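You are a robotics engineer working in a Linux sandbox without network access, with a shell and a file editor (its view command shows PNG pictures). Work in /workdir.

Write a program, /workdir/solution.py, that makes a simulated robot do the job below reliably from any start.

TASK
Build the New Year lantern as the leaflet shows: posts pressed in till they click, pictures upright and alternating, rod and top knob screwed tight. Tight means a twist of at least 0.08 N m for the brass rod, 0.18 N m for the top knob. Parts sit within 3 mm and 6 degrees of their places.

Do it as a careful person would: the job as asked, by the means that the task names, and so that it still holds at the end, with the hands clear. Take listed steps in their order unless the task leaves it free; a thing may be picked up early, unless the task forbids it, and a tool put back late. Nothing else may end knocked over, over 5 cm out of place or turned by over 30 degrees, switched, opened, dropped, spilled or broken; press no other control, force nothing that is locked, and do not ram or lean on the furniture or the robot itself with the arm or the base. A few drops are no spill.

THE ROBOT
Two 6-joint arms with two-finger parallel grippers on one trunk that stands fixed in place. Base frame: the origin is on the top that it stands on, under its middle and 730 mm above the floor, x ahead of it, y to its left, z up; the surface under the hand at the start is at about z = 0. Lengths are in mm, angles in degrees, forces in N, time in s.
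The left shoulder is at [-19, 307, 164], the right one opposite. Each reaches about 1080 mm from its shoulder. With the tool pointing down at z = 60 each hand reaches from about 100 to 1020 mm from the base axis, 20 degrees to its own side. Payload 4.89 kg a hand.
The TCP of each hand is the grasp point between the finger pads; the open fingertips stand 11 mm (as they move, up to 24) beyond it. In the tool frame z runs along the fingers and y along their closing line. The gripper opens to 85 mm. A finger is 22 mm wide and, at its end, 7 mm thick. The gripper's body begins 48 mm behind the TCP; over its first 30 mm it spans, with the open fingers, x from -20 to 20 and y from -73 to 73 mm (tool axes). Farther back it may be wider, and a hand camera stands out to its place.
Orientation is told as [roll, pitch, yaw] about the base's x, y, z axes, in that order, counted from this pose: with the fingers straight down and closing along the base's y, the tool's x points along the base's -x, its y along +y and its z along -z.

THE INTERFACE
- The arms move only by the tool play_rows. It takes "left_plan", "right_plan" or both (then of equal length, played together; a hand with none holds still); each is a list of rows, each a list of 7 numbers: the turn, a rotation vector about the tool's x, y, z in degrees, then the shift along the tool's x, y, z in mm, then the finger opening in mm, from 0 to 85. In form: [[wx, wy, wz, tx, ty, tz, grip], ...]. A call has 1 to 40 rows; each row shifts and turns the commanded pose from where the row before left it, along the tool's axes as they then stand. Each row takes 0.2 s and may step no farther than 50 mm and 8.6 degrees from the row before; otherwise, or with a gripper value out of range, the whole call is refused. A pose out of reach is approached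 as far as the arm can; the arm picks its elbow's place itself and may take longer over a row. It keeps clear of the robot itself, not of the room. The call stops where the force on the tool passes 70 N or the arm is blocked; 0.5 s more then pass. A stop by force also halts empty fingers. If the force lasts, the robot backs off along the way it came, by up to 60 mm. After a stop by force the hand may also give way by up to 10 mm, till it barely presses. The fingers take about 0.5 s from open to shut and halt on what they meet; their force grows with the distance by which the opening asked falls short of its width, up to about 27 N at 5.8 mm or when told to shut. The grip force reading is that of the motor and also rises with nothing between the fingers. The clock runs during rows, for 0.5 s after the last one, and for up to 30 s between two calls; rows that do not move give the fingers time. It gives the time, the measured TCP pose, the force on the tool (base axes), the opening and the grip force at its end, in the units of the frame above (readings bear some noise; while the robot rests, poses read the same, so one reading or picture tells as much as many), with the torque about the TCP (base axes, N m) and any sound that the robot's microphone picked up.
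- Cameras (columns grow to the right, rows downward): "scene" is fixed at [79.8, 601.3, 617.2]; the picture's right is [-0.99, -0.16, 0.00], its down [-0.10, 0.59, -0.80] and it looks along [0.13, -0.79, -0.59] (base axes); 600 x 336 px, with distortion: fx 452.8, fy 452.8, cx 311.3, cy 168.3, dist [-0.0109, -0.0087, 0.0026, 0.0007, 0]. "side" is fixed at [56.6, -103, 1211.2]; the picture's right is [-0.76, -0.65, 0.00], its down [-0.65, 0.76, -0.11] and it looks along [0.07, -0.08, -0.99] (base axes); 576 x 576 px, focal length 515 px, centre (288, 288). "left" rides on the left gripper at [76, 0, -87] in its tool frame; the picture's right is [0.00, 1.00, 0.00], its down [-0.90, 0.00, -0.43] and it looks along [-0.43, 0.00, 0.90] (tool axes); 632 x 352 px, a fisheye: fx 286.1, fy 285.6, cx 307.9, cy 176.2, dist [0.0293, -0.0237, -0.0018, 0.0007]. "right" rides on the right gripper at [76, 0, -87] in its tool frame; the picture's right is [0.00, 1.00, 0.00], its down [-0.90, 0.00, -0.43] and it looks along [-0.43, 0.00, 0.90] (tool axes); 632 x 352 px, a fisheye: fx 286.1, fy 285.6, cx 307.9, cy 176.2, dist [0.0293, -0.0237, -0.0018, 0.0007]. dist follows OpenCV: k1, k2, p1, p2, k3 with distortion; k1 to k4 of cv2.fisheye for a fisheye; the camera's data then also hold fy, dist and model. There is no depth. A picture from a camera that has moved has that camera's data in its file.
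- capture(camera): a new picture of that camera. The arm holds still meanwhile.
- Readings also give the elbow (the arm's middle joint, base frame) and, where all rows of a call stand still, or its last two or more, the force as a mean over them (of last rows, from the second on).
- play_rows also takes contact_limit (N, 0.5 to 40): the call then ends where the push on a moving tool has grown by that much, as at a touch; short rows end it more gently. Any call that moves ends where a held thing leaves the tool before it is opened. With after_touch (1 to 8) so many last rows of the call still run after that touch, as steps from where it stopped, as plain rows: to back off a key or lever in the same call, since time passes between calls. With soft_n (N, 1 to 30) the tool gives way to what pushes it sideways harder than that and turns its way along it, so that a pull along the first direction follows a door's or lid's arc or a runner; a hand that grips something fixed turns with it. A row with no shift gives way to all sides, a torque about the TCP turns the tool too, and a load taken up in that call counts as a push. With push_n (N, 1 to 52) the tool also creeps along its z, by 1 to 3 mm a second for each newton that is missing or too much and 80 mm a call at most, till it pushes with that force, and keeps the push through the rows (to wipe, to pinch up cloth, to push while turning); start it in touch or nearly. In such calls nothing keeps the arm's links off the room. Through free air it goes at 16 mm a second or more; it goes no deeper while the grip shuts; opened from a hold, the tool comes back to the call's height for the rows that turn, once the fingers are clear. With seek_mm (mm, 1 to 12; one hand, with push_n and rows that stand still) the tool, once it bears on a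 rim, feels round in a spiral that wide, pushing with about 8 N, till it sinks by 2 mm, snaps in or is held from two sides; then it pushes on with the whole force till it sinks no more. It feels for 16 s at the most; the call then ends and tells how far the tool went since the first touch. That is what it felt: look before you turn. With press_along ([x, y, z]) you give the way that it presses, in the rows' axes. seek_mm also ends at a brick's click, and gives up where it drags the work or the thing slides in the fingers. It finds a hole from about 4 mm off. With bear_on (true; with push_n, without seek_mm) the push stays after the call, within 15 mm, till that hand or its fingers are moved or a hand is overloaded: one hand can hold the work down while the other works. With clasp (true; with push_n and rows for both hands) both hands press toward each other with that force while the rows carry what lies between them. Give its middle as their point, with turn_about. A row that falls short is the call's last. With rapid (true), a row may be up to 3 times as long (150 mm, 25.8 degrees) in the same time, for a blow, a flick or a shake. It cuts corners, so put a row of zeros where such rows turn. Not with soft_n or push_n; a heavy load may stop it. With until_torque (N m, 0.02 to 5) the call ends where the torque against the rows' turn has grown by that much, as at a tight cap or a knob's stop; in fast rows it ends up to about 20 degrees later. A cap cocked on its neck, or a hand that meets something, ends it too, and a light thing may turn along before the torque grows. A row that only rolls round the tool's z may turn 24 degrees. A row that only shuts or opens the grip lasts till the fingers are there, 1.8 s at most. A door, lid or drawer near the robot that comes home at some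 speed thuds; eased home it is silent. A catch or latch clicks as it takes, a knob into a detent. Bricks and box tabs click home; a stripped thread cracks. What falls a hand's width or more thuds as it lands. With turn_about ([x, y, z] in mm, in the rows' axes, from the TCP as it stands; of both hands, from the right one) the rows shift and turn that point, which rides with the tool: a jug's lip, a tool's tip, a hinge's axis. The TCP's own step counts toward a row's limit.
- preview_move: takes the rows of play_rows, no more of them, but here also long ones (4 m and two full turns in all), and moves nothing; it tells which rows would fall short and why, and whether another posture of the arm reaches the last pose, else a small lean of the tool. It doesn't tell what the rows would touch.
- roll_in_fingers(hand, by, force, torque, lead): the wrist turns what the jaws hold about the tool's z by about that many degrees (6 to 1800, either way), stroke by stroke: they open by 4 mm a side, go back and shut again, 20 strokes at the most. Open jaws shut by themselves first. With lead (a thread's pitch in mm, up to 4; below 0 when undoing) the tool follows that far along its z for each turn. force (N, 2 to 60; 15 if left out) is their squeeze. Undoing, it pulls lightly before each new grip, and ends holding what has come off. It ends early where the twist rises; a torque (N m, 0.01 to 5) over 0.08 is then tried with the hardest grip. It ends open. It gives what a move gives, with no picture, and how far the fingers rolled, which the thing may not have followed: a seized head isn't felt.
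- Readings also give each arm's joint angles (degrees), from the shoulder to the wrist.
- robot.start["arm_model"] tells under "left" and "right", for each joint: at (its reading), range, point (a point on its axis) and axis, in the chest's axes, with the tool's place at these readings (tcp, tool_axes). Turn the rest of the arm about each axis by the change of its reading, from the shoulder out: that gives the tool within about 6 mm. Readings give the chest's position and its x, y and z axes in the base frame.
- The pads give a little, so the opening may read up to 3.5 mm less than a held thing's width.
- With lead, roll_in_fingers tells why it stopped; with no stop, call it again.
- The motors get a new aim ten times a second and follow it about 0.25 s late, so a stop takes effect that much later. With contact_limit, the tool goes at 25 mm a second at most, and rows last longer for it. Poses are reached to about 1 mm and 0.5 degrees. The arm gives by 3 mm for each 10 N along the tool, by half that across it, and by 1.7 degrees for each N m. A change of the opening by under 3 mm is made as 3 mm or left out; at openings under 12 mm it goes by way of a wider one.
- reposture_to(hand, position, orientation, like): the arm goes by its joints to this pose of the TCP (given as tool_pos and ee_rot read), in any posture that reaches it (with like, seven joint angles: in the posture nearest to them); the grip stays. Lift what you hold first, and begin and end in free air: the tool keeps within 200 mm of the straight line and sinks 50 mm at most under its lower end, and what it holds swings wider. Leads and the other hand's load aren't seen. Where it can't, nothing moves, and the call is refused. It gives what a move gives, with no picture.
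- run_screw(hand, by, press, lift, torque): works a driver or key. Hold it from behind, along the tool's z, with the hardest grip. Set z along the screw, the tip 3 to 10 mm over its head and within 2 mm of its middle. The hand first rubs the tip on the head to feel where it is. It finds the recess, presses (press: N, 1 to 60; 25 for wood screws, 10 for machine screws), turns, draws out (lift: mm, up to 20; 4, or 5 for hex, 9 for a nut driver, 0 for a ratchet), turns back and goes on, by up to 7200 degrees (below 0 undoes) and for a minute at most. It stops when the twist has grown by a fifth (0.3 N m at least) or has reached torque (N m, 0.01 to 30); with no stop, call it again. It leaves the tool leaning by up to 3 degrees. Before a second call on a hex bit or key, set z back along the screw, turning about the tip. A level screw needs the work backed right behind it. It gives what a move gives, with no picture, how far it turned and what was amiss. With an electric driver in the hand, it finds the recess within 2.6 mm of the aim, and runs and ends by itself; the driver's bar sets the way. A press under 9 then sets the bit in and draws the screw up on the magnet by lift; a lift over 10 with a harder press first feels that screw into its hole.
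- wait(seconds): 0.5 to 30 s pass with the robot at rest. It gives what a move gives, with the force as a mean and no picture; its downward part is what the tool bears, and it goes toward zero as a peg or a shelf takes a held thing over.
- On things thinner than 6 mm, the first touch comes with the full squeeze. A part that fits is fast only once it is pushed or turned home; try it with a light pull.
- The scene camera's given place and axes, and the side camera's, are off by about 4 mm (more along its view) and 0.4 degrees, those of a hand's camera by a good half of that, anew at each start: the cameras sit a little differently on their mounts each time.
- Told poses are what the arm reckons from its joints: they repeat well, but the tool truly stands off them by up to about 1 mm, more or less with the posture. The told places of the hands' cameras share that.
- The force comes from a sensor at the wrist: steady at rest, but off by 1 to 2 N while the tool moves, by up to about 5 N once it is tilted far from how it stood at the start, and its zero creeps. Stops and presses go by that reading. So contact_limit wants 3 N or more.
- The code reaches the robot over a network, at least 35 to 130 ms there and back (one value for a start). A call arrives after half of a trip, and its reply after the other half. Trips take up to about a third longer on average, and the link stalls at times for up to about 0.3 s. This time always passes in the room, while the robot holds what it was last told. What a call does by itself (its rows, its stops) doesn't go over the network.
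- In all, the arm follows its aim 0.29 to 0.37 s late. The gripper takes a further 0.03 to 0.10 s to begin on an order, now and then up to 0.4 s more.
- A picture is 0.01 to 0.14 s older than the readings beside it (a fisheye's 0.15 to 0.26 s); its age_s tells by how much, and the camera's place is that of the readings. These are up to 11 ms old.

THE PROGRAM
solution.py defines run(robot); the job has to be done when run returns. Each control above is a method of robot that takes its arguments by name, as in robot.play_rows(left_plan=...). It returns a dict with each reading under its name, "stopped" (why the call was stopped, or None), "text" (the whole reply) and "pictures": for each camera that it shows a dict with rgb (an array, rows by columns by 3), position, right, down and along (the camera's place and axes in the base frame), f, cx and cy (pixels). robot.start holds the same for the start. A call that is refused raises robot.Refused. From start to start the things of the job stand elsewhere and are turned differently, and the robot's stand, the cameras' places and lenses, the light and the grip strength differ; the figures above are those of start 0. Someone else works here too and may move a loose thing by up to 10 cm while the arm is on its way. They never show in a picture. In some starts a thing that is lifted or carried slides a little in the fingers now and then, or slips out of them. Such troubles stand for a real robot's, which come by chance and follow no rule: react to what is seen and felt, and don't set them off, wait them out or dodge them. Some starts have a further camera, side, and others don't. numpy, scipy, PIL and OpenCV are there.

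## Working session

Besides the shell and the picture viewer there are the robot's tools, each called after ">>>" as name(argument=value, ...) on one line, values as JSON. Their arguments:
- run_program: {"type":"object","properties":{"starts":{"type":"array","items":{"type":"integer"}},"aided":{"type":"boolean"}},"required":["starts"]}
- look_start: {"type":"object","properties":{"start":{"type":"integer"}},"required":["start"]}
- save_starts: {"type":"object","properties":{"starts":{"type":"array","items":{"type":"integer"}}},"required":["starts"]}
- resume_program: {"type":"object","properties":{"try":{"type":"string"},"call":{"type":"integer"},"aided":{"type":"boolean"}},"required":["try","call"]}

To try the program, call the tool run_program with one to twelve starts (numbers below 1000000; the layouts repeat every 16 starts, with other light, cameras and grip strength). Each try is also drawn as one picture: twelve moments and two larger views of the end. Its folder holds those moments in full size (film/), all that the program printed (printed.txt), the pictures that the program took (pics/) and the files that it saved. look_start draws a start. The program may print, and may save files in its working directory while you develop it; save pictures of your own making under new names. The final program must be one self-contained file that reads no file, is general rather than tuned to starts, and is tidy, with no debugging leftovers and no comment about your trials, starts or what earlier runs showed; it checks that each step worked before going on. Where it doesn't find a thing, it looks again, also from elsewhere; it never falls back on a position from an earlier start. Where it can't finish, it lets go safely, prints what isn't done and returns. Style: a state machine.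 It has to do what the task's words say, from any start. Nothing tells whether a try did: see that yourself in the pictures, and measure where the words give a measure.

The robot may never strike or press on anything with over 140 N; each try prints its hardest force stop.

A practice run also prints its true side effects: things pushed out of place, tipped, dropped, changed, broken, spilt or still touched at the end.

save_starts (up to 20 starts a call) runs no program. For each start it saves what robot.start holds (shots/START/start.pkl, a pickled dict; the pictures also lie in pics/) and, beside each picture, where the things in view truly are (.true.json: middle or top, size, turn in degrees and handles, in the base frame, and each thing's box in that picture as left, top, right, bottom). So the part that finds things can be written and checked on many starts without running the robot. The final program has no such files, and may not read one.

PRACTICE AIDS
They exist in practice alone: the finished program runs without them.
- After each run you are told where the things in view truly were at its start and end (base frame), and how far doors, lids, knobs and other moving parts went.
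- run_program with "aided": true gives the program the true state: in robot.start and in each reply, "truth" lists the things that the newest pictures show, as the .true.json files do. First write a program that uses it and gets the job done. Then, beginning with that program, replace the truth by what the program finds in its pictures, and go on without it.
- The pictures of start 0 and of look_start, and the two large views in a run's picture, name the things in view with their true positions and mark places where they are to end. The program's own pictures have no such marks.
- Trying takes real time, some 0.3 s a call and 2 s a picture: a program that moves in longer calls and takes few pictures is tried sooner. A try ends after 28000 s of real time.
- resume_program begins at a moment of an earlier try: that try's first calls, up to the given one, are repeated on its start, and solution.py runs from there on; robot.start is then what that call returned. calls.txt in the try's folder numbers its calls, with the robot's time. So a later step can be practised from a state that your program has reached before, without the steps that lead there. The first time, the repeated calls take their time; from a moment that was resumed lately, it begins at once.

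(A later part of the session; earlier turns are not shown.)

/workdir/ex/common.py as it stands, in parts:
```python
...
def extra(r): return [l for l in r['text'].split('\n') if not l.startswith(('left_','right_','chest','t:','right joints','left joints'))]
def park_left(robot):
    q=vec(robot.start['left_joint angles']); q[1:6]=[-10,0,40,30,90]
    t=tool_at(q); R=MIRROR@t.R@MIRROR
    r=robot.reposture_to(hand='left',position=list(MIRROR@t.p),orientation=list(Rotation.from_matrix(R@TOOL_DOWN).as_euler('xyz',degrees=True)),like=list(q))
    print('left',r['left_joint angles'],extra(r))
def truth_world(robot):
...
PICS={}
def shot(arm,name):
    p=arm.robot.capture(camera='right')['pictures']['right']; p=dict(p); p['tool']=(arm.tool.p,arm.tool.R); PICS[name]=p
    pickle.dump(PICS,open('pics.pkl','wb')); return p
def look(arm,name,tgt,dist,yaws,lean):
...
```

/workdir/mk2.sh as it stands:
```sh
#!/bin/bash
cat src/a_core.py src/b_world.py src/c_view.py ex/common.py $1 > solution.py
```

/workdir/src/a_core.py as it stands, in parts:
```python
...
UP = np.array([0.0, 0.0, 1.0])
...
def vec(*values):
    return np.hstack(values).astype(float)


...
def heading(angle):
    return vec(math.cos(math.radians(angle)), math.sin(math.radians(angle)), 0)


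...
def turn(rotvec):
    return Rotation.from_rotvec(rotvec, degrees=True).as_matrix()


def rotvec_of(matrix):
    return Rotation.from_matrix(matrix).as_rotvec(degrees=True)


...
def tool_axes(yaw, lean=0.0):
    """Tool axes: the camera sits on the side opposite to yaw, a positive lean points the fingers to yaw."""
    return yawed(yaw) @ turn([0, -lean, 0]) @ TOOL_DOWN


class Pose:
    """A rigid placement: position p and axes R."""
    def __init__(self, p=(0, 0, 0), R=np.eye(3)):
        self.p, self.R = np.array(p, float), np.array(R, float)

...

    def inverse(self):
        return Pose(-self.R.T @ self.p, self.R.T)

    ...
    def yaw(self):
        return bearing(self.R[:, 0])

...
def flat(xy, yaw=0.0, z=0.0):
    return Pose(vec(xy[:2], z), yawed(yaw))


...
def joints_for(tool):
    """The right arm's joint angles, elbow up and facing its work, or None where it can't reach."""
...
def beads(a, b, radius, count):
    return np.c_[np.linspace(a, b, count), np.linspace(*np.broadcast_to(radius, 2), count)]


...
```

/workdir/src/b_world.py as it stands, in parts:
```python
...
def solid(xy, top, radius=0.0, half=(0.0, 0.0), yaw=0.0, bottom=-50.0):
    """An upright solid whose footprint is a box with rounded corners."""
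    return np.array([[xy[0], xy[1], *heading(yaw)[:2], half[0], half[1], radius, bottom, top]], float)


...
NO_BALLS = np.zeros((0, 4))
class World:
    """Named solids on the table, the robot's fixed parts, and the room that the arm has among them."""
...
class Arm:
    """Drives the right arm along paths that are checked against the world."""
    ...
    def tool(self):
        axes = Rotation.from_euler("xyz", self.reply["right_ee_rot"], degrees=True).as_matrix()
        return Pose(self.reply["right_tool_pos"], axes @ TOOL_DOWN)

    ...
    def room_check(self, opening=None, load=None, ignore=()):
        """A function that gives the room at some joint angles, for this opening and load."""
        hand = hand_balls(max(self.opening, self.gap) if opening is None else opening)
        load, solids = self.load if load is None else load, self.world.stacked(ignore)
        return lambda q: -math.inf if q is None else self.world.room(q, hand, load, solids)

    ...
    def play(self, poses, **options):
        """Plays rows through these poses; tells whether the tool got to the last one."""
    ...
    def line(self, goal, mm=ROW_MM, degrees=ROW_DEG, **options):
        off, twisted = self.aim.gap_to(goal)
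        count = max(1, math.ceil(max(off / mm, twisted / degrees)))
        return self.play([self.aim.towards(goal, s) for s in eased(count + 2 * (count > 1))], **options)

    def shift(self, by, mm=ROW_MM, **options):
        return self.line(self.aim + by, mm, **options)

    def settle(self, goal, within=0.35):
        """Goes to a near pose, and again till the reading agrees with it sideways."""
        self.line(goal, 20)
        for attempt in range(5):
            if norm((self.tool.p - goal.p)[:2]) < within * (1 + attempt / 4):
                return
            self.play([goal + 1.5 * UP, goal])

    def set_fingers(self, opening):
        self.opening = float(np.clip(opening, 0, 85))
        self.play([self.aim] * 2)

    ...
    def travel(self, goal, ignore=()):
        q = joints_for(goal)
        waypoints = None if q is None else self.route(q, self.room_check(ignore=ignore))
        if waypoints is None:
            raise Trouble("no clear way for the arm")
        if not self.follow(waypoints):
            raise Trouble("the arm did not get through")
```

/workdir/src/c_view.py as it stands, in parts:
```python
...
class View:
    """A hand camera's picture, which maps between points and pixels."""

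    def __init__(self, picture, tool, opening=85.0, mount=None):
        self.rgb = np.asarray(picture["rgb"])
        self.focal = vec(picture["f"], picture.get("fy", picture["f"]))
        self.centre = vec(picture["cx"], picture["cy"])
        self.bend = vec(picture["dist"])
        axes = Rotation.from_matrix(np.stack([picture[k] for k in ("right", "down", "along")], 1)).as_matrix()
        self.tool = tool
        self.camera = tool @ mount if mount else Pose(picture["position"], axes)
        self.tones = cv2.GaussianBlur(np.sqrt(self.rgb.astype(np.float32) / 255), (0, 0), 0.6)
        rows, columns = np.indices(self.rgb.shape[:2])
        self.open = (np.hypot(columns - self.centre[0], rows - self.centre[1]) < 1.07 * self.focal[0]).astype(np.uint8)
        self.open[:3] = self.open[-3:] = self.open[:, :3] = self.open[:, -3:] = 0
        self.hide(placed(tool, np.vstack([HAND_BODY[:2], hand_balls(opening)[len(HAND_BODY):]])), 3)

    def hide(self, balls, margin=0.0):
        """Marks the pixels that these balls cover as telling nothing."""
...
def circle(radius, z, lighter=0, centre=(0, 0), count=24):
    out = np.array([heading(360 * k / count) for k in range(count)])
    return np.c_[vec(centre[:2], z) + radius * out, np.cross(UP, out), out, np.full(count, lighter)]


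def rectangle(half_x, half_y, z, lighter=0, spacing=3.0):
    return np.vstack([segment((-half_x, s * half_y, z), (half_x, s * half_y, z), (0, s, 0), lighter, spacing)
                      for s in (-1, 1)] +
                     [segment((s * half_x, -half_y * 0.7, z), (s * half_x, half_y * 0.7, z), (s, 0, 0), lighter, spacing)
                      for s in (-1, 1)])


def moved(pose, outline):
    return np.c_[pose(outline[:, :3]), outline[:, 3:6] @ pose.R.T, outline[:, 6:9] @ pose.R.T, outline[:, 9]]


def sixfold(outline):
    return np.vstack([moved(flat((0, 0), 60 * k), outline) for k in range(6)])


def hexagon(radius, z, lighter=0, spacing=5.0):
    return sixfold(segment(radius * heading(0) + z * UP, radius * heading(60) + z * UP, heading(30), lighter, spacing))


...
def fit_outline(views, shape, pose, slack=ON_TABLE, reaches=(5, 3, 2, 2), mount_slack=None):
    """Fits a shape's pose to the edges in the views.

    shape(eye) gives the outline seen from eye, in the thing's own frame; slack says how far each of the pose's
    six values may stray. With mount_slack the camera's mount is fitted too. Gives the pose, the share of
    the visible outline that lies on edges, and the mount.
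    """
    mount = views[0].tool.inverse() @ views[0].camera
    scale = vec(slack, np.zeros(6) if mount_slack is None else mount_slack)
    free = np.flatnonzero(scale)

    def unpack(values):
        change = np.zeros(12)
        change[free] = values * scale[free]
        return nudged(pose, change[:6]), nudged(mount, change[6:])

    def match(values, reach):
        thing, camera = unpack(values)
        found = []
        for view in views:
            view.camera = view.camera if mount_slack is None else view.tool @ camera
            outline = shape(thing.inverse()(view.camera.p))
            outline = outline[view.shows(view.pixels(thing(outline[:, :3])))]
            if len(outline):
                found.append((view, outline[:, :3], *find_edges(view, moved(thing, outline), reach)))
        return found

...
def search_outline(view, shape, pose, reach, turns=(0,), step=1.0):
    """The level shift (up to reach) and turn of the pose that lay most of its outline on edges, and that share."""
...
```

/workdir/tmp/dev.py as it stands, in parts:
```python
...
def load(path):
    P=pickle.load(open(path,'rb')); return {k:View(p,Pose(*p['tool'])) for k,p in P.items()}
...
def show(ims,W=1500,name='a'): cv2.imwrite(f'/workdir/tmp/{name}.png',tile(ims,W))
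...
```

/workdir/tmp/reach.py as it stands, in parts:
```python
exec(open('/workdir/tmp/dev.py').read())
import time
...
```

```bash
cd /workdir; python - <<'E'
c=open('src/c_view.py').read()
c=c.replace("def __init__(self, picture, tool, opening=85.0, mount=None):","def __init__(self, picture, tool, opening=85.0, mount=Pose()):")
c=c.replace("""        self.tool = tool
        self.camera = tool @ mount if mount else Pose(picture["position"], axes)
""","""        self.tool = tool
        self.told = Pose(picture["position"], axes)
        self.camera = self.told @ mount
""")
c=c.replace("mount = views[0].tool.inverse() @ views[0].camera","mount = views[0].told.inverse() @ views[0].camera")
c=c.replace("view.tool @ camera","view.told @ camera")
open('src/c_view.py','w').write(c)
a=open('src/a_core.py').read()
a=a.replace('"""Tool axes: the camera sits on the side opposite to yaw, a positive lean points the fingers to yaw."""','"""Tool axes: the camera sits on the side opposite to yaw; a positive lean lowers it, a negative one raises it."""')
open('src/a_core.py','w').write(a)
E
cat >> ex/common.py <<'E'
def say(arm,tag): print(tag,'t',arm.reply['t'],'p',arm.tool.p.round(1),'F',arm.force,'T',arm.torque,'gap',arm.gap,arm.reply['right_gripper_force'],arm.reply['stopped'],extra(arm.reply))
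BASE_O=np.vstack([sixfold(circle(4.9,26,1,(70,0),12)),sixfold(moved(flat(60.6*heading(30),120),rectangle(27,2.8,26,1,5))),hexagon(88,26),circle(4,37,0,count=12)])
def view(arm,name,mount=Pose()): return View(shot(arm,name),arm.tool,arm.gap,mount)
def best(arm,poses,opening=None,ignore=()):
    room=arm.room_check(opening,ignore=ignore)
    return max(poses,key=lambda p:min(room(joints_for(p)),room(joints_for(p+100*UP))))
E
cat > ex/m1.py <<'E'
def run(robot):
    park_left(robot)
    w,T=truth_world(robot); arm=Arm(robot,w)
    B=vec(T['lantern base']['centre'][:2],25); vs=[]
    for k,(y,d,l) in enumerate(((-120,165,0),(0,165,0),(0,200,-25),(100,165,0))):
        look(arm,f'base{k}',B,d,[y],l); vs.append(View(PICS[f'base{k}'],arm.tool))
    sh=lambda e:BASE_O
    pose,sc=search_outline(vs[1],sh,flat(B,T['lantern base']['yaw']),8,range(-4,5,2))
    pose,q,m=fit_outline(vs,sh,pose,vec(30,30,3,0,0,30),(8,5,3,2,2),vec(3,3,3,.4,.4,.4))
    print('base',pose.p,pose.yaw,q,m.p,rotvec_of(m.R))
    arm.set_fingers(30)
    g=Pose(pose.p+53*UP,tool_axes(0)); arm.travel(g+40*UP); arm.settle(g); say(arm,'at stud')
    arm.set_fingers(0); say(arm,'grip')
    arm.shift(6*UP,3); arm.play([arm.aim]*3); say(arm,'lift')
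    site=vec(425,-410,0); arm.line(Pose(vec(site[:2],arm.aim.p[2]),tool_axes(-pose.yaw)),15,3); say(arm,'moved')
    arm.shift(-6*UP,3); arm.play([arm.aim]*3); say(arm,'down'); arm.set_fingers(30); arm.shift(80*UP)
    w.solids['lantern base']=solid(site,26,94)
    look(arm,'site',vec(site[:2],25),165,[0],0); v=View(PICS['site'],arm.tool,30,m)
    p,q,_=fit_outline([v],sh,search_outline(v,sh,flat(site,0,pose.p[2]),8,range(-6,7,2))[0]); print('site',p.p,p.yaw,q)
    base=p
    # rod
    R=vec(T['brass rod']['centre'][:2],0); g=Pose(R+156*UP,tool_axes(-90))
    arm.travel(g+70*UP); v=view(arm,'rod_over',m); arm.settle(g); say(arm,'at rod'); v=view(arm,'rod_at',m)
    arm.set_fingers(0); say(arm,'grip'); v=view(arm,'rod_grip',m)
    arm.shift(25*UP,5); say(arm,'lift'); arm.shift(120*UP); arm.play([arm.aim]*3); say(arm,'lifted')
    arm.load=beads((0,0,0),(0,0,144),7,8)
    g=Pose(base.p+(37+151+4)*UP,tool_axes(0)); arm.travel(g+30*UP,ignore=['brass rod']); v=view(arm,'rod_held',m); arm.settle(g); v=view(arm,'rod_hover',m)
    arm.play([arm.aim]*3); say(arm,'hover')
    arm.shift(-16*UP,2,contact_limit=5); say(arm,'touch'); v=view(arm,'rod_touch',m)
    r=robot.roll_in_fingers(hand='right',by=360,force=15,torque=0.1,lead=1.25); arm.reply=r; say(arm,'roll')
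    arm.aim=arm.tool; arm.opening=arm.gap; v=view(arm,'rod_roll',m)
    print([ (t['name'],t['centre'],t['yaw'],t['tilt'],t['foot_top_z']) for t in r['truth'] if t['name'] in('brass rod','lantern base')])
E
./mk2.sh ex/m1.py
```

```text
(no output)
```

>>> run_program(starts=[2], aided=true)

```text
start 2: the program ran to its end; ended at 94 s after 45 calls; force stops 0; side effects: none; picture: runs/010_start2/film.png
truly, at the start (base frame, mm): lantern base middle [359.0, -442.0, 19.0], turned -12.0 degrees; light ring middle [366.0, -871.0, 10.0], turned 89.0 degrees; shade tube middle [145.0, -237.0, 35.0], turned 46.0 degrees; lantern crown middle [475.0, -148.0, 5.0], turned -7.0 degrees; blossom pane middle [271.0, -91.0, 69.0], turned 3.0 degrees; blossom pane middle [273.0, -127.0, 69.0], turned 3.0 degrees; blossom pane middle [274.0, -162.0, 69.0], turned 3.0 degrees; bamboo pane middle [276.0, -198.0, 69.0], turned 3.0 degrees; bamboo pane middle [277.0, -234.0, 69.0], turned 3.0 degrees; bamboo pane middle [279.0, -270.0, 69.0], turned 3.0 degrees; lantern roof middle [415.0, -657.0, 28.0], turned -180.0 degrees; jade ring middle [159.0, -602.0, 5.0], turned -76.0 degrees; brass rod middle [243.0, -752.0, 92.0], turned 180.0 degrees; lantern post middle [222.0, -630.0, 69.0], turned 180.0 degrees; lantern post middle [222.0, -670.0, 69.0], turned 180.0 degrees; lantern post middle [221.0, -710.0, 69.0], turned 180.0 degrees
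truly, at the end (base frame, mm): lantern base middle [425.0, -412.0, 19.0], turned -5.0 degrees; light ring middle [366.0, -871.0, 10.0], turned 89.0 degrees; shade tube middle [145.0, -237.0, 35.0], turned 46.0 degrees; lantern crown middle [475.0, -148.0, 5.0], turned -7.0 degrees; blossom pane middle [271.0, -91.0, 69.0], turned 3.0 degrees; blossom pane middle [273.0, -127.0, 69.0], turned 3.0 degrees; blossom pane middle [274.0, -162.0, 69.0], turned 3.0 degrees; bamboo pane middle [276.0, -198.0, 69.0], turned 3.0 degrees; bamboo pane middle [277.0, -234.0, 69.0], turned 3.0 degrees; bamboo pane middle [279.0, -270.0, 69.0], turned 3.0 degrees; lantern roof middle [415.0, -657.0, 28.0], turned -180.0 degrees; jade ring middle [159.0, -602.0, 5.0], turned -76.0 degrees; brass rod middle [425.0, -412.0, 120.0], turned -91.0 degrees; lantern post middle [222.0, -630.0, 69.0], turned 180.0 degrees; lantern post middle [222.0, -670.0, 69.0], turned 180.0 degrees; lantern post middle [221.0, -710.0, 69.0], turned 180.0 degrees
left [38.0, -10.2, 0.0, 40.2, 30.3, 90.0, 38.0] []
base0 -120 [-31.8 -20.6   0.  147.1 126.6  90.1  88.1]
base1 0 [-30.3 -19.    0.  146.2 127.3  89.9 -30. ]
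base2 0 [-20.9  -1.    0.  124.4  99.9  98.8 -19. ]
base3 100 [ -29.8  -20.2    0.   146.9  126.7   90.  -129.8]
base [ 361.53216502 -443.10914513   -0.91875853] -11.374100817789147 0.8734848484848485 [0.31112651 0.01408635 1.67092194] [ 0.2419392  -0.01965552 -0.17002168]
at stud t 26.9 p [ 361.5 -443.5   52.1] F [-0.1 -0.3 -0.2] T [ 0.05 -0.01  0.  ] gap 29.4 0.1 None []
grip t 28.2 p [ 361.4 -443.2   52.1] F [-0.7 -0.5  0.2] T [ 0.01 -0.08  0.  ] gap 7.0 25.5 None []
lift t 31.1 p [ 361.4 -443.    56.6] F [ 0.   0.  -4.1] T [ 0.   -0.02 -0.02] gap 7.0 25.5 None []
moved t 33.2 p [ 424.3 -410.2   57.6] F [ 0.  -0.3 -4.3] T [ 0.03 -0.01  0.01] gap 7.0 26.4 None []
down t 36.0 p [ 425.1 -410.6   52.2] F [-0.3 -0.3 -2.9] T [ 0.02 -0.1   0.02] gap 7.0 26.4 None []
site 0 [-19.6  -6.7   0.  137.5 130.4  90.1 -19.3]
site [ 425.0698737  -411.57159603   -0.91875853] -0.11071853741551797 0.8809523809523809
at rod t 47.9 p [ 243.2 -752.2  155.7] F [-0.8  0.4  0.3] T [-0.06 -0.14  0.  ] gap 30.1 0.1 None []
grip t 49.3 p [ 243.1 -752.2  155.9] F [-0.6 -0.1  0.9] T [ 0.02 -0.08  0.  ] gap 14.1 25.9 None []
lift t 51.5 p [ 243.1 -751.7  180.2] F [ 0.3 -0.2 -0.8] T [0.01 0.03 0.  ] gap 14.1 26.0 None []
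lifted t 54.5 p [ 243.1 -751.1  300.3] F [ 0.1 -0.1 -1.5] T [ 0.02  0.   -0.02] gap 14.1 25.8 None []
hover t 64.5 p [ 425.5 -411.4  190.8] F [ 0.3  0.4 -0.6] T [-0.06  0.03  0.01] gap 14.1 25.7 None []
touch t 66.4 p [ 424.5 -411.3  185.1] F [-2.8 -0.2  0.2] T [0.08 0.01 0.  ] gap 14.1 25.8 stopped in row 6 (right hand): the force on the tool changed by as much as was asked; the commanded pose now lies on the row's line, as far along as the tool got ["stopped in row 6 (right hand): the force on the tool changed by as much as was asked; the commanded pose now lies on the row's line, as far along as the tool got"]
roll t 93.8 p [ 425.8 -412.1  183.5] F [0.  0.1 0.4] T [-0.01  0.01  0.01] gap 22.1 0.0 None ['fingers rolled: 360.0', 'strokes: 4']
[('lantern base', [425.0, -412.0, 19.0], -5.0, 0, [0.0, 37.0]), ('brass rod', [425.0, -412.0, 120.0], -91.0, 0, [33.0, 207.0])]
```

```bash
cd /workdir; cat runs/010_start2/calls.txt | tail -22; cat > tmp/v.py <<'E'
exec(open('/workdir/tmp/dev.py').read())
P=pickle.load(open(f'/workdir/runs/{sys.argv[1]}/pics.pkl','rb'))
ims=[]
for k in (sys.argv[2:] or P):
    im=(255*(P[k]['rgb'][...,::-1]/255.)**.7).astype(np.uint8)[:,60:560].copy(); cv2.putText(im,k,(3,14),0,0.5,(255,255,255)); ims.append(im)
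show(ims)
E
python tmp/v.py 010_start2 rod_over rod_at rod_grip rod_held rod_hover rod_roll
```

```text
24 40.5 s capture
25 45.9 s play_rows
26 46.0 s capture
27 47.9 s play_rows
28 48.0 s capture
29 49.3 s play_rows
30 49.4 s capture
31 51.5 s play_rows
32 53.2 s play_rows
33 54.5 s play_rows
34 58.2 s play_rows
35 58.3 s capture
36 59.8 s play_rows
37 60.9 s play_rows
38 62.0 s play_rows
39 63.1 s play_rows
40 63.2 s capture
41 64.5 s play_rows
42 66.4 s play_rows
43 66.5 s capture
44 93.8 s roll_in_fingers
45 93.9 s capture
```

View /workdir/tmp/a.png

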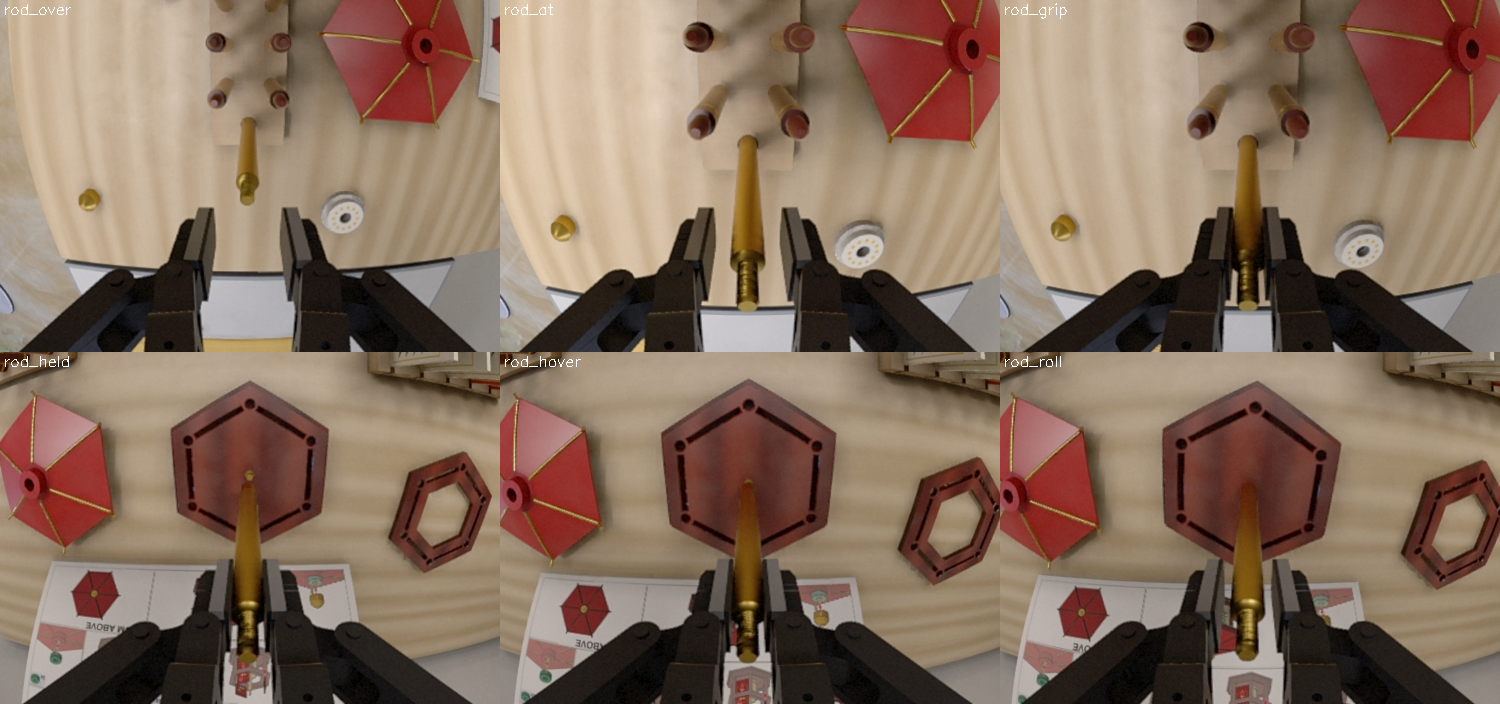

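```bash
cd /workdir; cat >> ex/common.py <<'E'
def tr(r,*names): print([(t['name'],t['centre'],t['yaw'],t['tilt'],t['foot_top_z']) for t in r['truth'] if any(n in t['name'] for n in names)])
E
cat > ex/m2.py <<'E'
def run(robot):
    w=World(); arm=Arm(robot,w); arm.opening=24
    for k in range(6):
        r=robot.roll_in_fingers(hand='right',by=360,force=15,torque=0.1,lead=1.25); arm.reply=r; say(arm,'roll'); print(r['text'][-300:] if k==0 else '')
        tr(robot.capture(camera='right'),'rod','base')
        if r.get('fingers rolled',360)<300: break
E
./mk2.sh ex/m2.py
```

```text
(no output)
```

>>> resume_program(try="010_start2", call=45, aided=true)

```text
start 2: the program ran to its end; ended at 253 s after 12 calls; force stops 0; side effects: none; picture: runs/011_start2/film.png
truly, at the start (base frame, mm): lantern base middle [359.0, -442.0, 19.0], turned -12.0 degrees; light ring middle [366.0, -871.0, 10.0], turned 89.0 degrees; shade tube middle [145.0, -237.0, 35.0], turned 46.0 degrees; lantern crown middle [475.0, -148.0, 5.0], turned -7.0 degrees; blossom pane middle [271.0, -91.0, 69.0], turned 3.0 degrees; blossom pane middle [273.0, -127.0, 69.0], turned 3.0 degrees; blossom pane middle [274.0, -162.0, 69.0], turned 3.0 degrees; bamboo pane middle [276.0, -198.0, 69.0], turned 3.0 degrees; bamboo pane middle [277.0, -234.0, 69.0], turned 3.0 degrees; bamboo pane middle [279.0, -270.0, 69.0], turned 3.0 degrees; lantern roof middle [415.0, -657.0, 28.0], turned -180.0 degrees; jade ring middle [159.0, -602.0, 5.0], turned -76.0 degrees; brass rod middle [243.0, -752.0, 92.0], turned 180.0 degrees; lantern post middle [222.0, -630.0, 69.0], turned 180.0 degrees; lantern post middle [222.0, -670.0, 69.0], turned 180.0 degrees; lantern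 post middle [221.0, -710.0, 69.0], turned 180.0 degrees
truly, at the end (base frame, mm): lantern base middle [424.0, -412.0, 19.0], turned -6.0 degrees; light ring middle [366.0, -871.0, 10.0], turned 89.0 degrees; shade tube middle [145.0, -237.0, 35.0], turned 46.0 degrees; lantern crown middle [475.0, -148.0, 5.0], turned -7.0 degrees; blossom pane middle [271.0, -91.0, 69.0], turned 3.0 degrees; blossom pane middle [273.0, -127.0, 69.0], turned 3.0 degrees; blossom pane middle [274.0, -162.0, 69.0], turned 3.0 degrees; bamboo pane middle [276.0, -198.0, 69.0], turned 3.0 degrees; bamboo pane middle [277.0, -234.0, 69.0], turned 3.0 degrees; bamboo pane middle [279.0, -270.0, 69.0], turned 3.0 degrees; lantern roof middle [415.0, -657.0, 28.0], turned -180.0 degrees; jade ring middle [159.0, -602.0, 5.0], turned -76.0 degrees; brass rod middle [424.0, -412.0, 114.0], turned -85.0 degrees; lantern post middle [222.0, -630.0, 69.0], turned 180.0 degrees; lantern post middle [222.0, -670.0, 69.0], turned 180.0 degrees; lantern post middle [221.0, -710.0, 69.0], turned 180.0 degrees
roll t 121.5 p [ 425.3 -412.4  181.9] F [-0.1  0.3  0.3] T [-0.05 -0.01  0.  ] gap 22.1 0.0 None ['fingers rolled: 360.0', 'strokes: 4']
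0.05, -0.01, 0.0]
right_finger_gap: 22.1
right_gripper_force: 0.0
right_joint angles: [-20.2, -16.5, 0.0, 128.4, 111.2, 90.2, -20.5]
right_elbow: [-51.0, -372.0, 572.0]
chest position: [-0.1, 0.1, 164.1]
chest axes: [[1.0, 0.0, 0.0], [0.0, 1.0, 0.0], [0.0, 0.0, 1.0]]
fingers rolled: 360.0
strokes: 4
[('lantern base', [425.0, -412.0, 19.0], -5.0, 0, [0.0, 37.0]), ('brass rod', [425.0, -412.0, 119.0], -91.0, 0, [31.0, 206.0])]
roll t 149.9 p [ 425.1 -412.4  179.9] F [ 0.3  0.1 -0.2] T [ 0.    0.06 -0.01] gap 22.1 0.1 None ['fingers rolled: 360.0', 'strokes: 4']

[('lantern base', [425.0, -412.0, 19.0], -5.0, 0, [0.0, 37.0]), ('brass rod', [425.0, -412.0, 117.0], -90.0, 0, [30.0, 205.0])]
roll t 178.0 p [ 424.7 -412.2  177.6] F [-0.2  0.2  0. ] T [-0.02 -0.03  0.  ] gap 22.1 0.0 None ['fingers rolled: 360.0', 'strokes: 4']

[('lantern base', [425.0, -412.0, 19.0], -5.0, 0, [0.0, 37.0]), ('brass rod', [425.0, -412.0, 116.0], -91.0, 0, [29.0, 203.0])]
roll t 206.0 p [ 425.  -412.2  176.5] F [-0.1  0.2 -0.1] T [-0.03 -0.02 -0.01] gap 22.1 0.0 None ['fingers rolled: 360.0', 'strokes: 4']

[('lantern base', [424.0, -412.0, 19.0], -5.0, 0, [0.0, 37.0]), ('brass rod', [424.0, -412.0, 115.0], -90.0, 0, [28.0, 202.0])]
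roll t 240.7 p [ 424.7 -411.9  174.4] F [-0.5 -0.1 -0.5] T [ 0.   -0.09 -0.01] gap 22.1 0.0 the twist at the wrist rose to the torque asked for ['fingers rolled: 350.0', 'strokes: 5', 'stopped: the twist at the wrist rose to the torque asked for']

[('lantern base', [424.0, -412.0, 19.0], -6.0, 0, [0.0, 37.0]), ('brass rod', [424.0, -412.0, 114.0], -84.0, 0, [26.0, 201.0])]
roll t 252.4 p [ 424.6 -411.8  174.4] F [-0.1  0.3  0.1] T [-0.04 -0.04  0.  ] gap 22.1 0.1 the twist at the wrist rose to the torque asked for ['fingers rolled: 1.0', 'strokes: 2', 'stopped: the twist at the wrist rose to the torque asked for']

[('lantern base', [424.0, -412.0, 19.0], -6.0, 0, [0.0, 37.0]), ('brass rod', [424.0, -412.0, 114.0], -85.0, 0, [26.0, 201.0])]
```

```bash
cd /workdir; ls runs; tail -3 runs/011_start2/calls.txt
cat >> ex/common.py <<'E'
def resume(robot,gone=()):
    T2=[('lantern base',(424,-412),0,37),('light ring',(366,-871),58,20),('shade tube',(145,-237),55,70),('lantern crown',(475,-148),180,10),('lantern roof',(415,-657),213,56),('jade ring',(159,-602),30,10),('knob',(28,-862),26,28)]
    w=World()
    for n,c,d,h in T2[1:]:
        if n not in gone: w.solids[n]=solid(c,h,d/2) if 'roof' not in n else np.vstack([solid(c,20,107),solid(c,40,60),solid(c,56,18)])
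    w.solids['base']=solid((424,-412),26,94); w.solids['rod']=np.vstack([solid((424,-412),181,7),solid((424,-412),201,4)])
    for i,y in enumerate((-630,-670,-710)):
        for j,x in enumerate((222,264)):
            if 'posts' not in gone: w.solids[f'post{2*i+j}']=solid((x,y),127,7)
    w.solids['stand']=solid((243,-682),20,0,(39,85))
    for i in range(6):
        if 'panes' not in gone: w.solids[f'pane{i}']=solid((271+1.6*i,-91-35.9*i),132,0,(26,2),3)
    w.solids['rack']=solid((275,-180),26,0,(32,108),3)
    w.solids['leaflet']=np.vstack([solid((550+k*25+200,-450),k*33+33,0,(200,900)) for k in range(8)])
    arm=Arm(robot,w); arm.opening=arm.gap
    return w,arm,Pose((0.311,0.014,1.671),turn([0.242,-0.02,-0.17]))
def fitbase(arm,m,name,yaw,xy=(424.5,-412)):
    v=view(arm,name,m); sh=lambda e:BASE_O[:-12]
    v.hide(beads(vec(xy,26),vec(xy,201),8,30))
    p,q,_=fit_outline([v],sh,search_outline(v,sh,flat(xy,yaw,-.9),4,range(-4,5,2))[0]); print('base',p.p.round(2),round(p.yaw,2),q); return p
def choose(arm,poses,ups=(0,50,100,150),opening=None,ignore=()):
    room=arm.room_check(opening,ignore=ignore)
    sc=[min(room(joints_for(p+u*UP)) for u in ups) for p in poses]; i=int(np.argmax(np.minimum(sc,25))); print('choose',i,round(sc[i],1),joints_for(poses[i]).round()); return poses[i]
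E
cat > ex/m3.py <<'E'
def run(robot):
    w,arm,m=resume(robot)
    arm.shift(70*UP); base=fitbase(arm,m,'b0',-6)
    for name,xy,dia,zt,seat in (('light ring',(366.5,-871),58,15,26),('shade tube',(145.5,-237),55,45,38)):
        arm.set_fingers(dia+18)
        lean=-60
        back=2 if 'ring' in name else 0
        cands=[Pose(vec(xy,zt)+heading(y)*(11 if 'ring' in name else 5),tool_axes(y,lean)) for y in range(0,360,15)]
        g=choose(arm,cands,(0,40,80),ignore=[name]); held=g.inverse()@flat(xy)
        arm.travel(g+80*UP); view(arm,name+'_over',m); arm.settle(g); say(arm,'at'); view(arm,name+'_at',m)
        arm.set_fingers(dia-3 if 'tube' in name else 0); say(arm,'grip'); view(arm,name+'_grip',m)
        arm.shift(80*UP,20); say(arm,'lift'); del w.solids[name]
        arm.load=np.array([[*held((0,0,z)),dia/2] for z in (10,)+((35,60) if 'tube' in name else ())])
        cands=[flat(base.p,y,seat-.9)@held.inverse() for y in range(0,360,15)]
        ld=arm.load; arm.load=NO_BALLS; g=choose(arm,cands,(0,60,120,190)); arm.load=ld
        top=g+(207-seat)*UP
        arm.travel(top+25*UP); arm.settle(top); view(arm,name+'_top',m); arm.play([arm.aim]*3); say(arm,'top')
        ok=arm.line(g-4*UP,8,contact_limit=6); say(arm,'down'); view(arm,name+'_down',m)
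        arm.set_fingers(dia+14); say(arm,'open'); arm.load=NO_BALLS
        arm.shift(-arm.aim.R[:,2]*45+20*UP,15); view(arm,name+'_done',m); tr(robot.capture(camera='scene'),'ring','tube','base')
        arm.shift(150*UP)
    w.solids['tube']=solid(base.p,108,28)
E
./mk2.sh ex/m3.py
```

```text
002_start2
004_start11
005_start2
006_start11
006_start12
006_start6
007_start2
008_start2
009_start2
010_start2
011_start2
55 240.8 s capture
56 252.4 s roll_in_fingers
57 252.5 s capture
```

>>> resume_program(try="011_start2", call=57, aided=true)

```text
start 2: the program crashed; ended at 287 s after 23 calls; force stops 0; side effects: ln light is still touched; picture: runs/012_start2/film.png
truly, at the start (base frame, mm): lantern base middle [359.0, -442.0, 19.0], turned -12.0 degrees; light ring middle [366.0, -871.0, 10.0], turned 89.0 degrees; shade tube middle [145.0, -237.0, 35.0], turned 46.0 degrees; lantern crown middle [475.0, -148.0, 5.0], turned -7.0 degrees; blossom pane middle [271.0, -91.0, 69.0], turned 3.0 degrees; blossom pane middle [273.0, -127.0, 69.0], turned 3.0 degrees; blossom pane middle [274.0, -162.0, 69.0], turned 3.0 degrees; bamboo pane middle [276.0, -198.0, 69.0], turned 3.0 degrees; bamboo pane middle [277.0, -234.0, 69.0], turned 3.0 degrees; bamboo pane middle [279.0, -270.0, 69.0], turned 3.0 degrees; lantern roof middle [415.0, -657.0, 28.0], turned -180.0 degrees; jade ring middle [159.0, -602.0, 5.0], turned -76.0 degrees; brass rod middle [243.0, -752.0, 92.0], turned 180.0 degrees; lantern post middle [222.0, -630.0, 69.0], turned 180.0 degrees; lantern post middle [222.0, -670.0, 69.0], turned 180.0 degrees; lantern post middle [221.0, -710.0, 69.0], turned 180.0 degrees
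truly, at the end (base frame, mm): lantern base middle [424.0, -412.0, 19.0], turned -6.0 degrees; light ring middle [424.0, -412.0, 211.0], turned -151.0 degrees; shade tube middle [145.0, -237.0, 35.0], turned 46.0 degrees; lantern crown middle [475.0, -148.0, 5.0], turned -7.0 degrees; blossom pane middle [271.0, -91.0, 69.0], turned 3.0 degrees; blossom pane middle [273.0, -127.0, 69.0], turned 3.0 degrees; blossom pane middle [274.0, -162.0, 69.0], turned 3.0 degrees; bamboo pane middle [276.0, -198.0, 69.0], turned 3.0 degrees; bamboo pane middle [277.0, -234.0, 69.0], turned 3.0 degrees; bamboo pane middle [279.0, -270.0, 69.0], turned 3.0 degrees; lantern roof middle [415.0, -657.0, 28.0], turned -180.0 degrees; jade ring middle [159.0, -602.0, 5.0], turned -76.0 degrees; brass rod middle [424.0, -412.0, 114.0], turned -85.0 degrees; lantern post middle [222.0, -630.0, 69.0], turned 180.0 degrees; lantern post middle [222.0, -670.0, 69.0], turned 180.0 degrees; lantern post middle [221.0, -710.0, 69.0], turned 180.0 degrees
base [ 425.22 -413.37   -0.9 ] -5.24 0.8637873754152824
choose 12 14.9 [-96.  31.   0. 131. 152.  31.  78.]
at t 269.3 p [ 356.  -871.5   16.7] F [-0.4  4.4 15.7] T [-0.05 -0.02 -0.28] gap 76.8 0.9 None []
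grip t 271.5 p [ 353.  -871.7   19.5] F [-8.   3.1 23.8] T [-0.19 -0.03 -0.59] gap 57.9 25.5 None []
lift t 273.5 p [ 356.3 -871.2   92.8] F [-3.1  2.7  1.4] T [-0.09  0.04 -0.28] gap 57.9 24.6 None []
choose 8 -3.1 [-36.  26.   0. 114.  82.  70.  12.]
top t 287.2 p [ 430.3 -423.   220.7] F [0.  2.1 0.9] T [-0.31 -0.12  0.18] gap 57.9 24.6 None []
Traceback (most recent call last):
  File "solution.py", line 693, in run
    ok=arm.line(g-4*UP,8,contact_limit=6); say(arm,'down'); view(arm,name+'_down',m)
                ~^~~~~
TypeError: unsupported operand type(s) for -: 'Pose' and 'float'
```

```bash
cd /workdir; python - <<'E'
a=open('src/a_core.py').read()
a=a.replace("""    def inverse(self):""","""    def __sub__(self, shift):
        return Pose(self.p - shift, self.R)

    def inverse(self):""")
open('src/a_core.py','w').write(a)
E
sed -i "s/58,15,26)/58,21.5,26)/; s/(11 if 'ring' in name else 5)/(9 if 'ring' in name else 5)/" ex/m3.py; ./mk2.sh ex/m3.py
```

```text
(no output)
```

>>> resume_program(try="011_start2", call=57, aided=true)

```text
start 2: the program crashed; ended at 288 s after 24 calls; force stops 0; side effects: none; picture: runs/013_start2/film.png
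truly, at the start (base frame, mm): lantern base middle [359.0, -442.0, 19.0], turned -12.0 degrees; light ring middle [366.0, -871.0, 10.0], turned 89.0 degrees; shade tube middle [145.0, -237.0, 35.0], turned 46.0 degrees; lantern crown middle [475.0, -148.0, 5.0], turned -7.0 degrees; blossom pane middle [271.0, -91.0, 69.0], turned 3.0 degrees; blossom pane middle [273.0, -127.0, 69.0], turned 3.0 degrees; blossom pane middle [274.0, -162.0, 69.0], turned 3.0 degrees; bamboo pane middle [276.0, -198.0, 69.0], turned 3.0 degrees; bamboo pane middle [277.0, -234.0, 69.0], turned 3.0 degrees; bamboo pane middle [279.0, -270.0, 69.0], turned 3.0 degrees; lantern roof middle [415.0, -657.0, 28.0], turned -180.0 degrees; jade ring middle [159.0, -602.0, 5.0], turned -76.0 degrees; brass rod middle [243.0, -752.0, 92.0], turned 180.0 degrees; lantern post middle [222.0, -630.0, 69.0], turned 180.0 degrees; lantern post middle [222.0, -670.0, 69.0], turned 180.0 degrees; lantern post middle [221.0, -710.0, 69.0], turned 180.0 degrees
truly, at the end (base frame, mm): lantern base middle [424.0, -412.0, 19.0], turned -6.0 degrees; light ring middle [424.0, -412.0, 36.0], turned -162.0 degrees; shade tube middle [145.0, -237.0, 35.0], turned 46.0 degrees; lantern crown middle [475.0, -148.0, 5.0], turned -7.0 degrees; blossom pane middle [271.0, -91.0, 69.0], turned 3.0 degrees; blossom pane middle [273.0, -127.0, 69.0], turned 3.0 degrees; blossom pane middle [274.0, -162.0, 69.0], turned 3.0 degrees; bamboo pane middle [276.0, -198.0, 69.0], turned 3.0 degrees; bamboo pane middle [277.0, -234.0, 69.0], turned 3.0 degrees; bamboo pane middle [279.0, -270.0, 69.0], turned 3.0 degrees; lantern roof middle [415.0, -657.0, 28.0], turned -180.0 degrees; jade ring middle [159.0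, -602.0, 5.0], turned -76.0 degrees; brass rod middle [424.0, -412.0, 114.0], turned -85.0 degrees; lantern post middle [222.0, -630.0, 69.0], turned 180.0 degrees; lantern post middle [222.0, -670.0, 69.0], turned 180.0 degrees; lantern post middle [221.0, -710.0, 69.0], turned 180.0 degrees
base [ 425.17 -413.3    -0.9 ] -5.26 0.8837209302325582
choose 12 21.4 [-96.  30.   0. 131. 151.  31.  78.]
at t 263.8 p [ 357.7 -871.    20.4] F [-3.2  3.3  3.2] T [-0.13  0.19 -0.34] gap 76.5 0.1 None []
grip t 265.8 p [ 357.6 -871.    20.8] F [-2.9  3.5  2.7] T [-0.15  0.15 -0.37] gap 57.9 25.6 None []
lift t 267.8 p [ 357.2 -870.8  100.8] F [-3.3  3.1  1.8] T [-0.11  0.07 -0.34] gap 57.9 25.4 None []
choose 8 3.4 [-36.  25.   0. 114.  81.  70.  12.]
top t 279.4 p [ 430.  -421.4  227.6] F [0.1 2.6 0.6] T [-0.3  -0.08  0.23] gap 57.9 26.3 None []
down t 281.7 p [ 429.6 -420.6  199.1] F [-0.1  2.5  0.9] T [-0.23 -0.06  0.18] gap 57.9 25.4 stopped in row 6 (right hand): the force on the tool changed by as much as was asked; the commanded pose now lies on the row's line, as far along as the tool got ["stopped in row 6 (right hand): the force on the tool changed by as much as was asked; the commanded pose now lies on the row's line, as far along as the tool got"]
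open t 283.1 p [ 430.6 -421.2  199.3] F [0.2 2.4 0.5] T [-0.24 -0.05  0.21] gap 72.0 0.3 None []
[('lantern base', [424.0, -412.0, 19.0], -6.0, 0, [0.0, 37.0]), ('light ring', [424.0, -412.0, 36.0], -162.0, 0, [26.0, 46.0]), ('shade tube', [145.0, -237.0, 35.0], 46.0, 0, [0.0, 70.0]), ('jade ring', [159.0, -602.0, 5.0], -76.0, 0, [0.0, 10.0])]
choose 10 13.4 [ 83.   6.   0. 152. 124. 143. -49.]
Traceback (most recent call last):
  File "solution.py", line 688, in run
    arm.travel(g+80*UP); view(arm,name+'_over',m); arm.settle(g); say(arm,'at'); view(arm,name+'_at',m)
    ~~~~~~~~~~^^^^^^^^^
  File "solution.py", line 382, in travel
    raise Trouble("no clear way for the arm")
<run_path>.Trouble: no clear way for the arm
```

```bash
cd /workdir; cat > ex/m4.py <<'E'
def run(robot):
    w,arm,m=resume(robot); del w.solids['rod']; arm.set_fingers(85)
    for z in (90,170,270):
        for y in (-150,-90,0,90,140):
            arm.travel(Pose((425,-412,z),tool_axes(y))); arm.play([arm.aim]); p=shot(arm,f'z{z}y{y}'); p['q']=arm.joints
    for x,yy in ((495,-412),(355,-412),(425,-340),(425,-490)):
        arm.travel(Pose((x,yy,170),tool_axes(0))); p=shot(arm,f'x{x}y{yy}'); p['q']=arm.joints
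    for y,l in ((0,-30),(0,-60),(-60,-60),(60,-50),(-90,-40),(90,30),(-90,30),(0,20)):
        try: arm.travel(Pose((425,-412,90),tool_axes(y,l))); p=shot(arm,f'l{l}y{y}'); p['q']=arm.joints
        except Trouble as e: print(y,l,e)
    pickle.dump(PICS,open('pics.pkl','wb'))
E
./mk2.sh ex/m4.py
```

```text
(no output)
```

>>> resume_program(try="010_start2", call=24, aided=true)

```text
start 2: the program ran to its end; ended at 166 s after 72 calls; force stops 0; side effects: none; picture: runs/014_start2/film.png
truly, at the start (base frame, mm): lantern base middle [359.0, -442.0, 19.0], turned -12.0 degrees; light ring middle [366.0, -871.0, 10.0], turned 89.0 degrees; shade tube middle [145.0, -237.0, 35.0], turned 46.0 degrees; lantern crown middle [475.0, -148.0, 5.0], turned -7.0 degrees; blossom pane middle [271.0, -91.0, 69.0], turned 3.0 degrees; blossom pane middle [273.0, -127.0, 69.0], turned 3.0 degrees; blossom pane middle [274.0, -162.0, 69.0], turned 3.0 degrees; bamboo pane middle [276.0, -198.0, 69.0], turned 3.0 degrees; bamboo pane middle [277.0, -234.0, 69.0], turned 3.0 degrees; bamboo pane middle [279.0, -270.0, 69.0], turned 3.0 degrees; lantern roof middle [415.0, -657.0, 28.0], turned -180.0 degrees; jade ring middle [159.0, -602.0, 5.0], turned -76.0 degrees; brass rod middle [243.0, -752.0, 92.0], turned 180.0 degrees; lantern post middle [222.0, -630.0, 69.0], turned 180.0 degrees; lantern post middle [222.0, -670.0, 69.0], turned 180.0 degrees; lantern post middle [221.0, -710.0, 69.0], turned 180.0 degrees
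truly, at the end (base frame, mm): lantern base middle [423.0, -411.0, 19.0], turned 0.0 degrees; light ring middle [366.0, -871.0, 10.0], turned 89.0 degrees; shade tube middle [145.0, -237.0, 35.0], turned 46.0 degrees; lantern crown middle [475.0, -148.0, 5.0], turned -7.0 degrees; blossom pane middle [271.0, -91.0, 69.0], turned 3.0 degrees; blossom pane middle [273.0, -127.0, 69.0], turned 3.0 degrees; blossom pane middle [274.0, -162.0, 69.0], turned 3.0 degrees; bamboo pane middle [276.0, -198.0, 69.0], turned 3.0 degrees; bamboo pane middle [277.0, -234.0, 69.0], turned 3.0 degrees; bamboo pane middle [279.0, -270.0, 69.0], turned 3.0 degrees; lantern roof middle [415.0, -657.0, 28.0], turned -180.0 degrees; jade ring middle [159.0, -602.0, 5.0], turned -76.0 degrees; brass rod middle [243.0, -752.0, 92.0], turned 180.0 degrees; lantern post middle [222.0, -630.0, 69.0], turned 180.0 degrees; lantern post middle [222.0, -670.0, 69.0], turned 180.0 degrees; lantern post middle [221.0, -710.0, 69.0], turned 180.0 degrees
```

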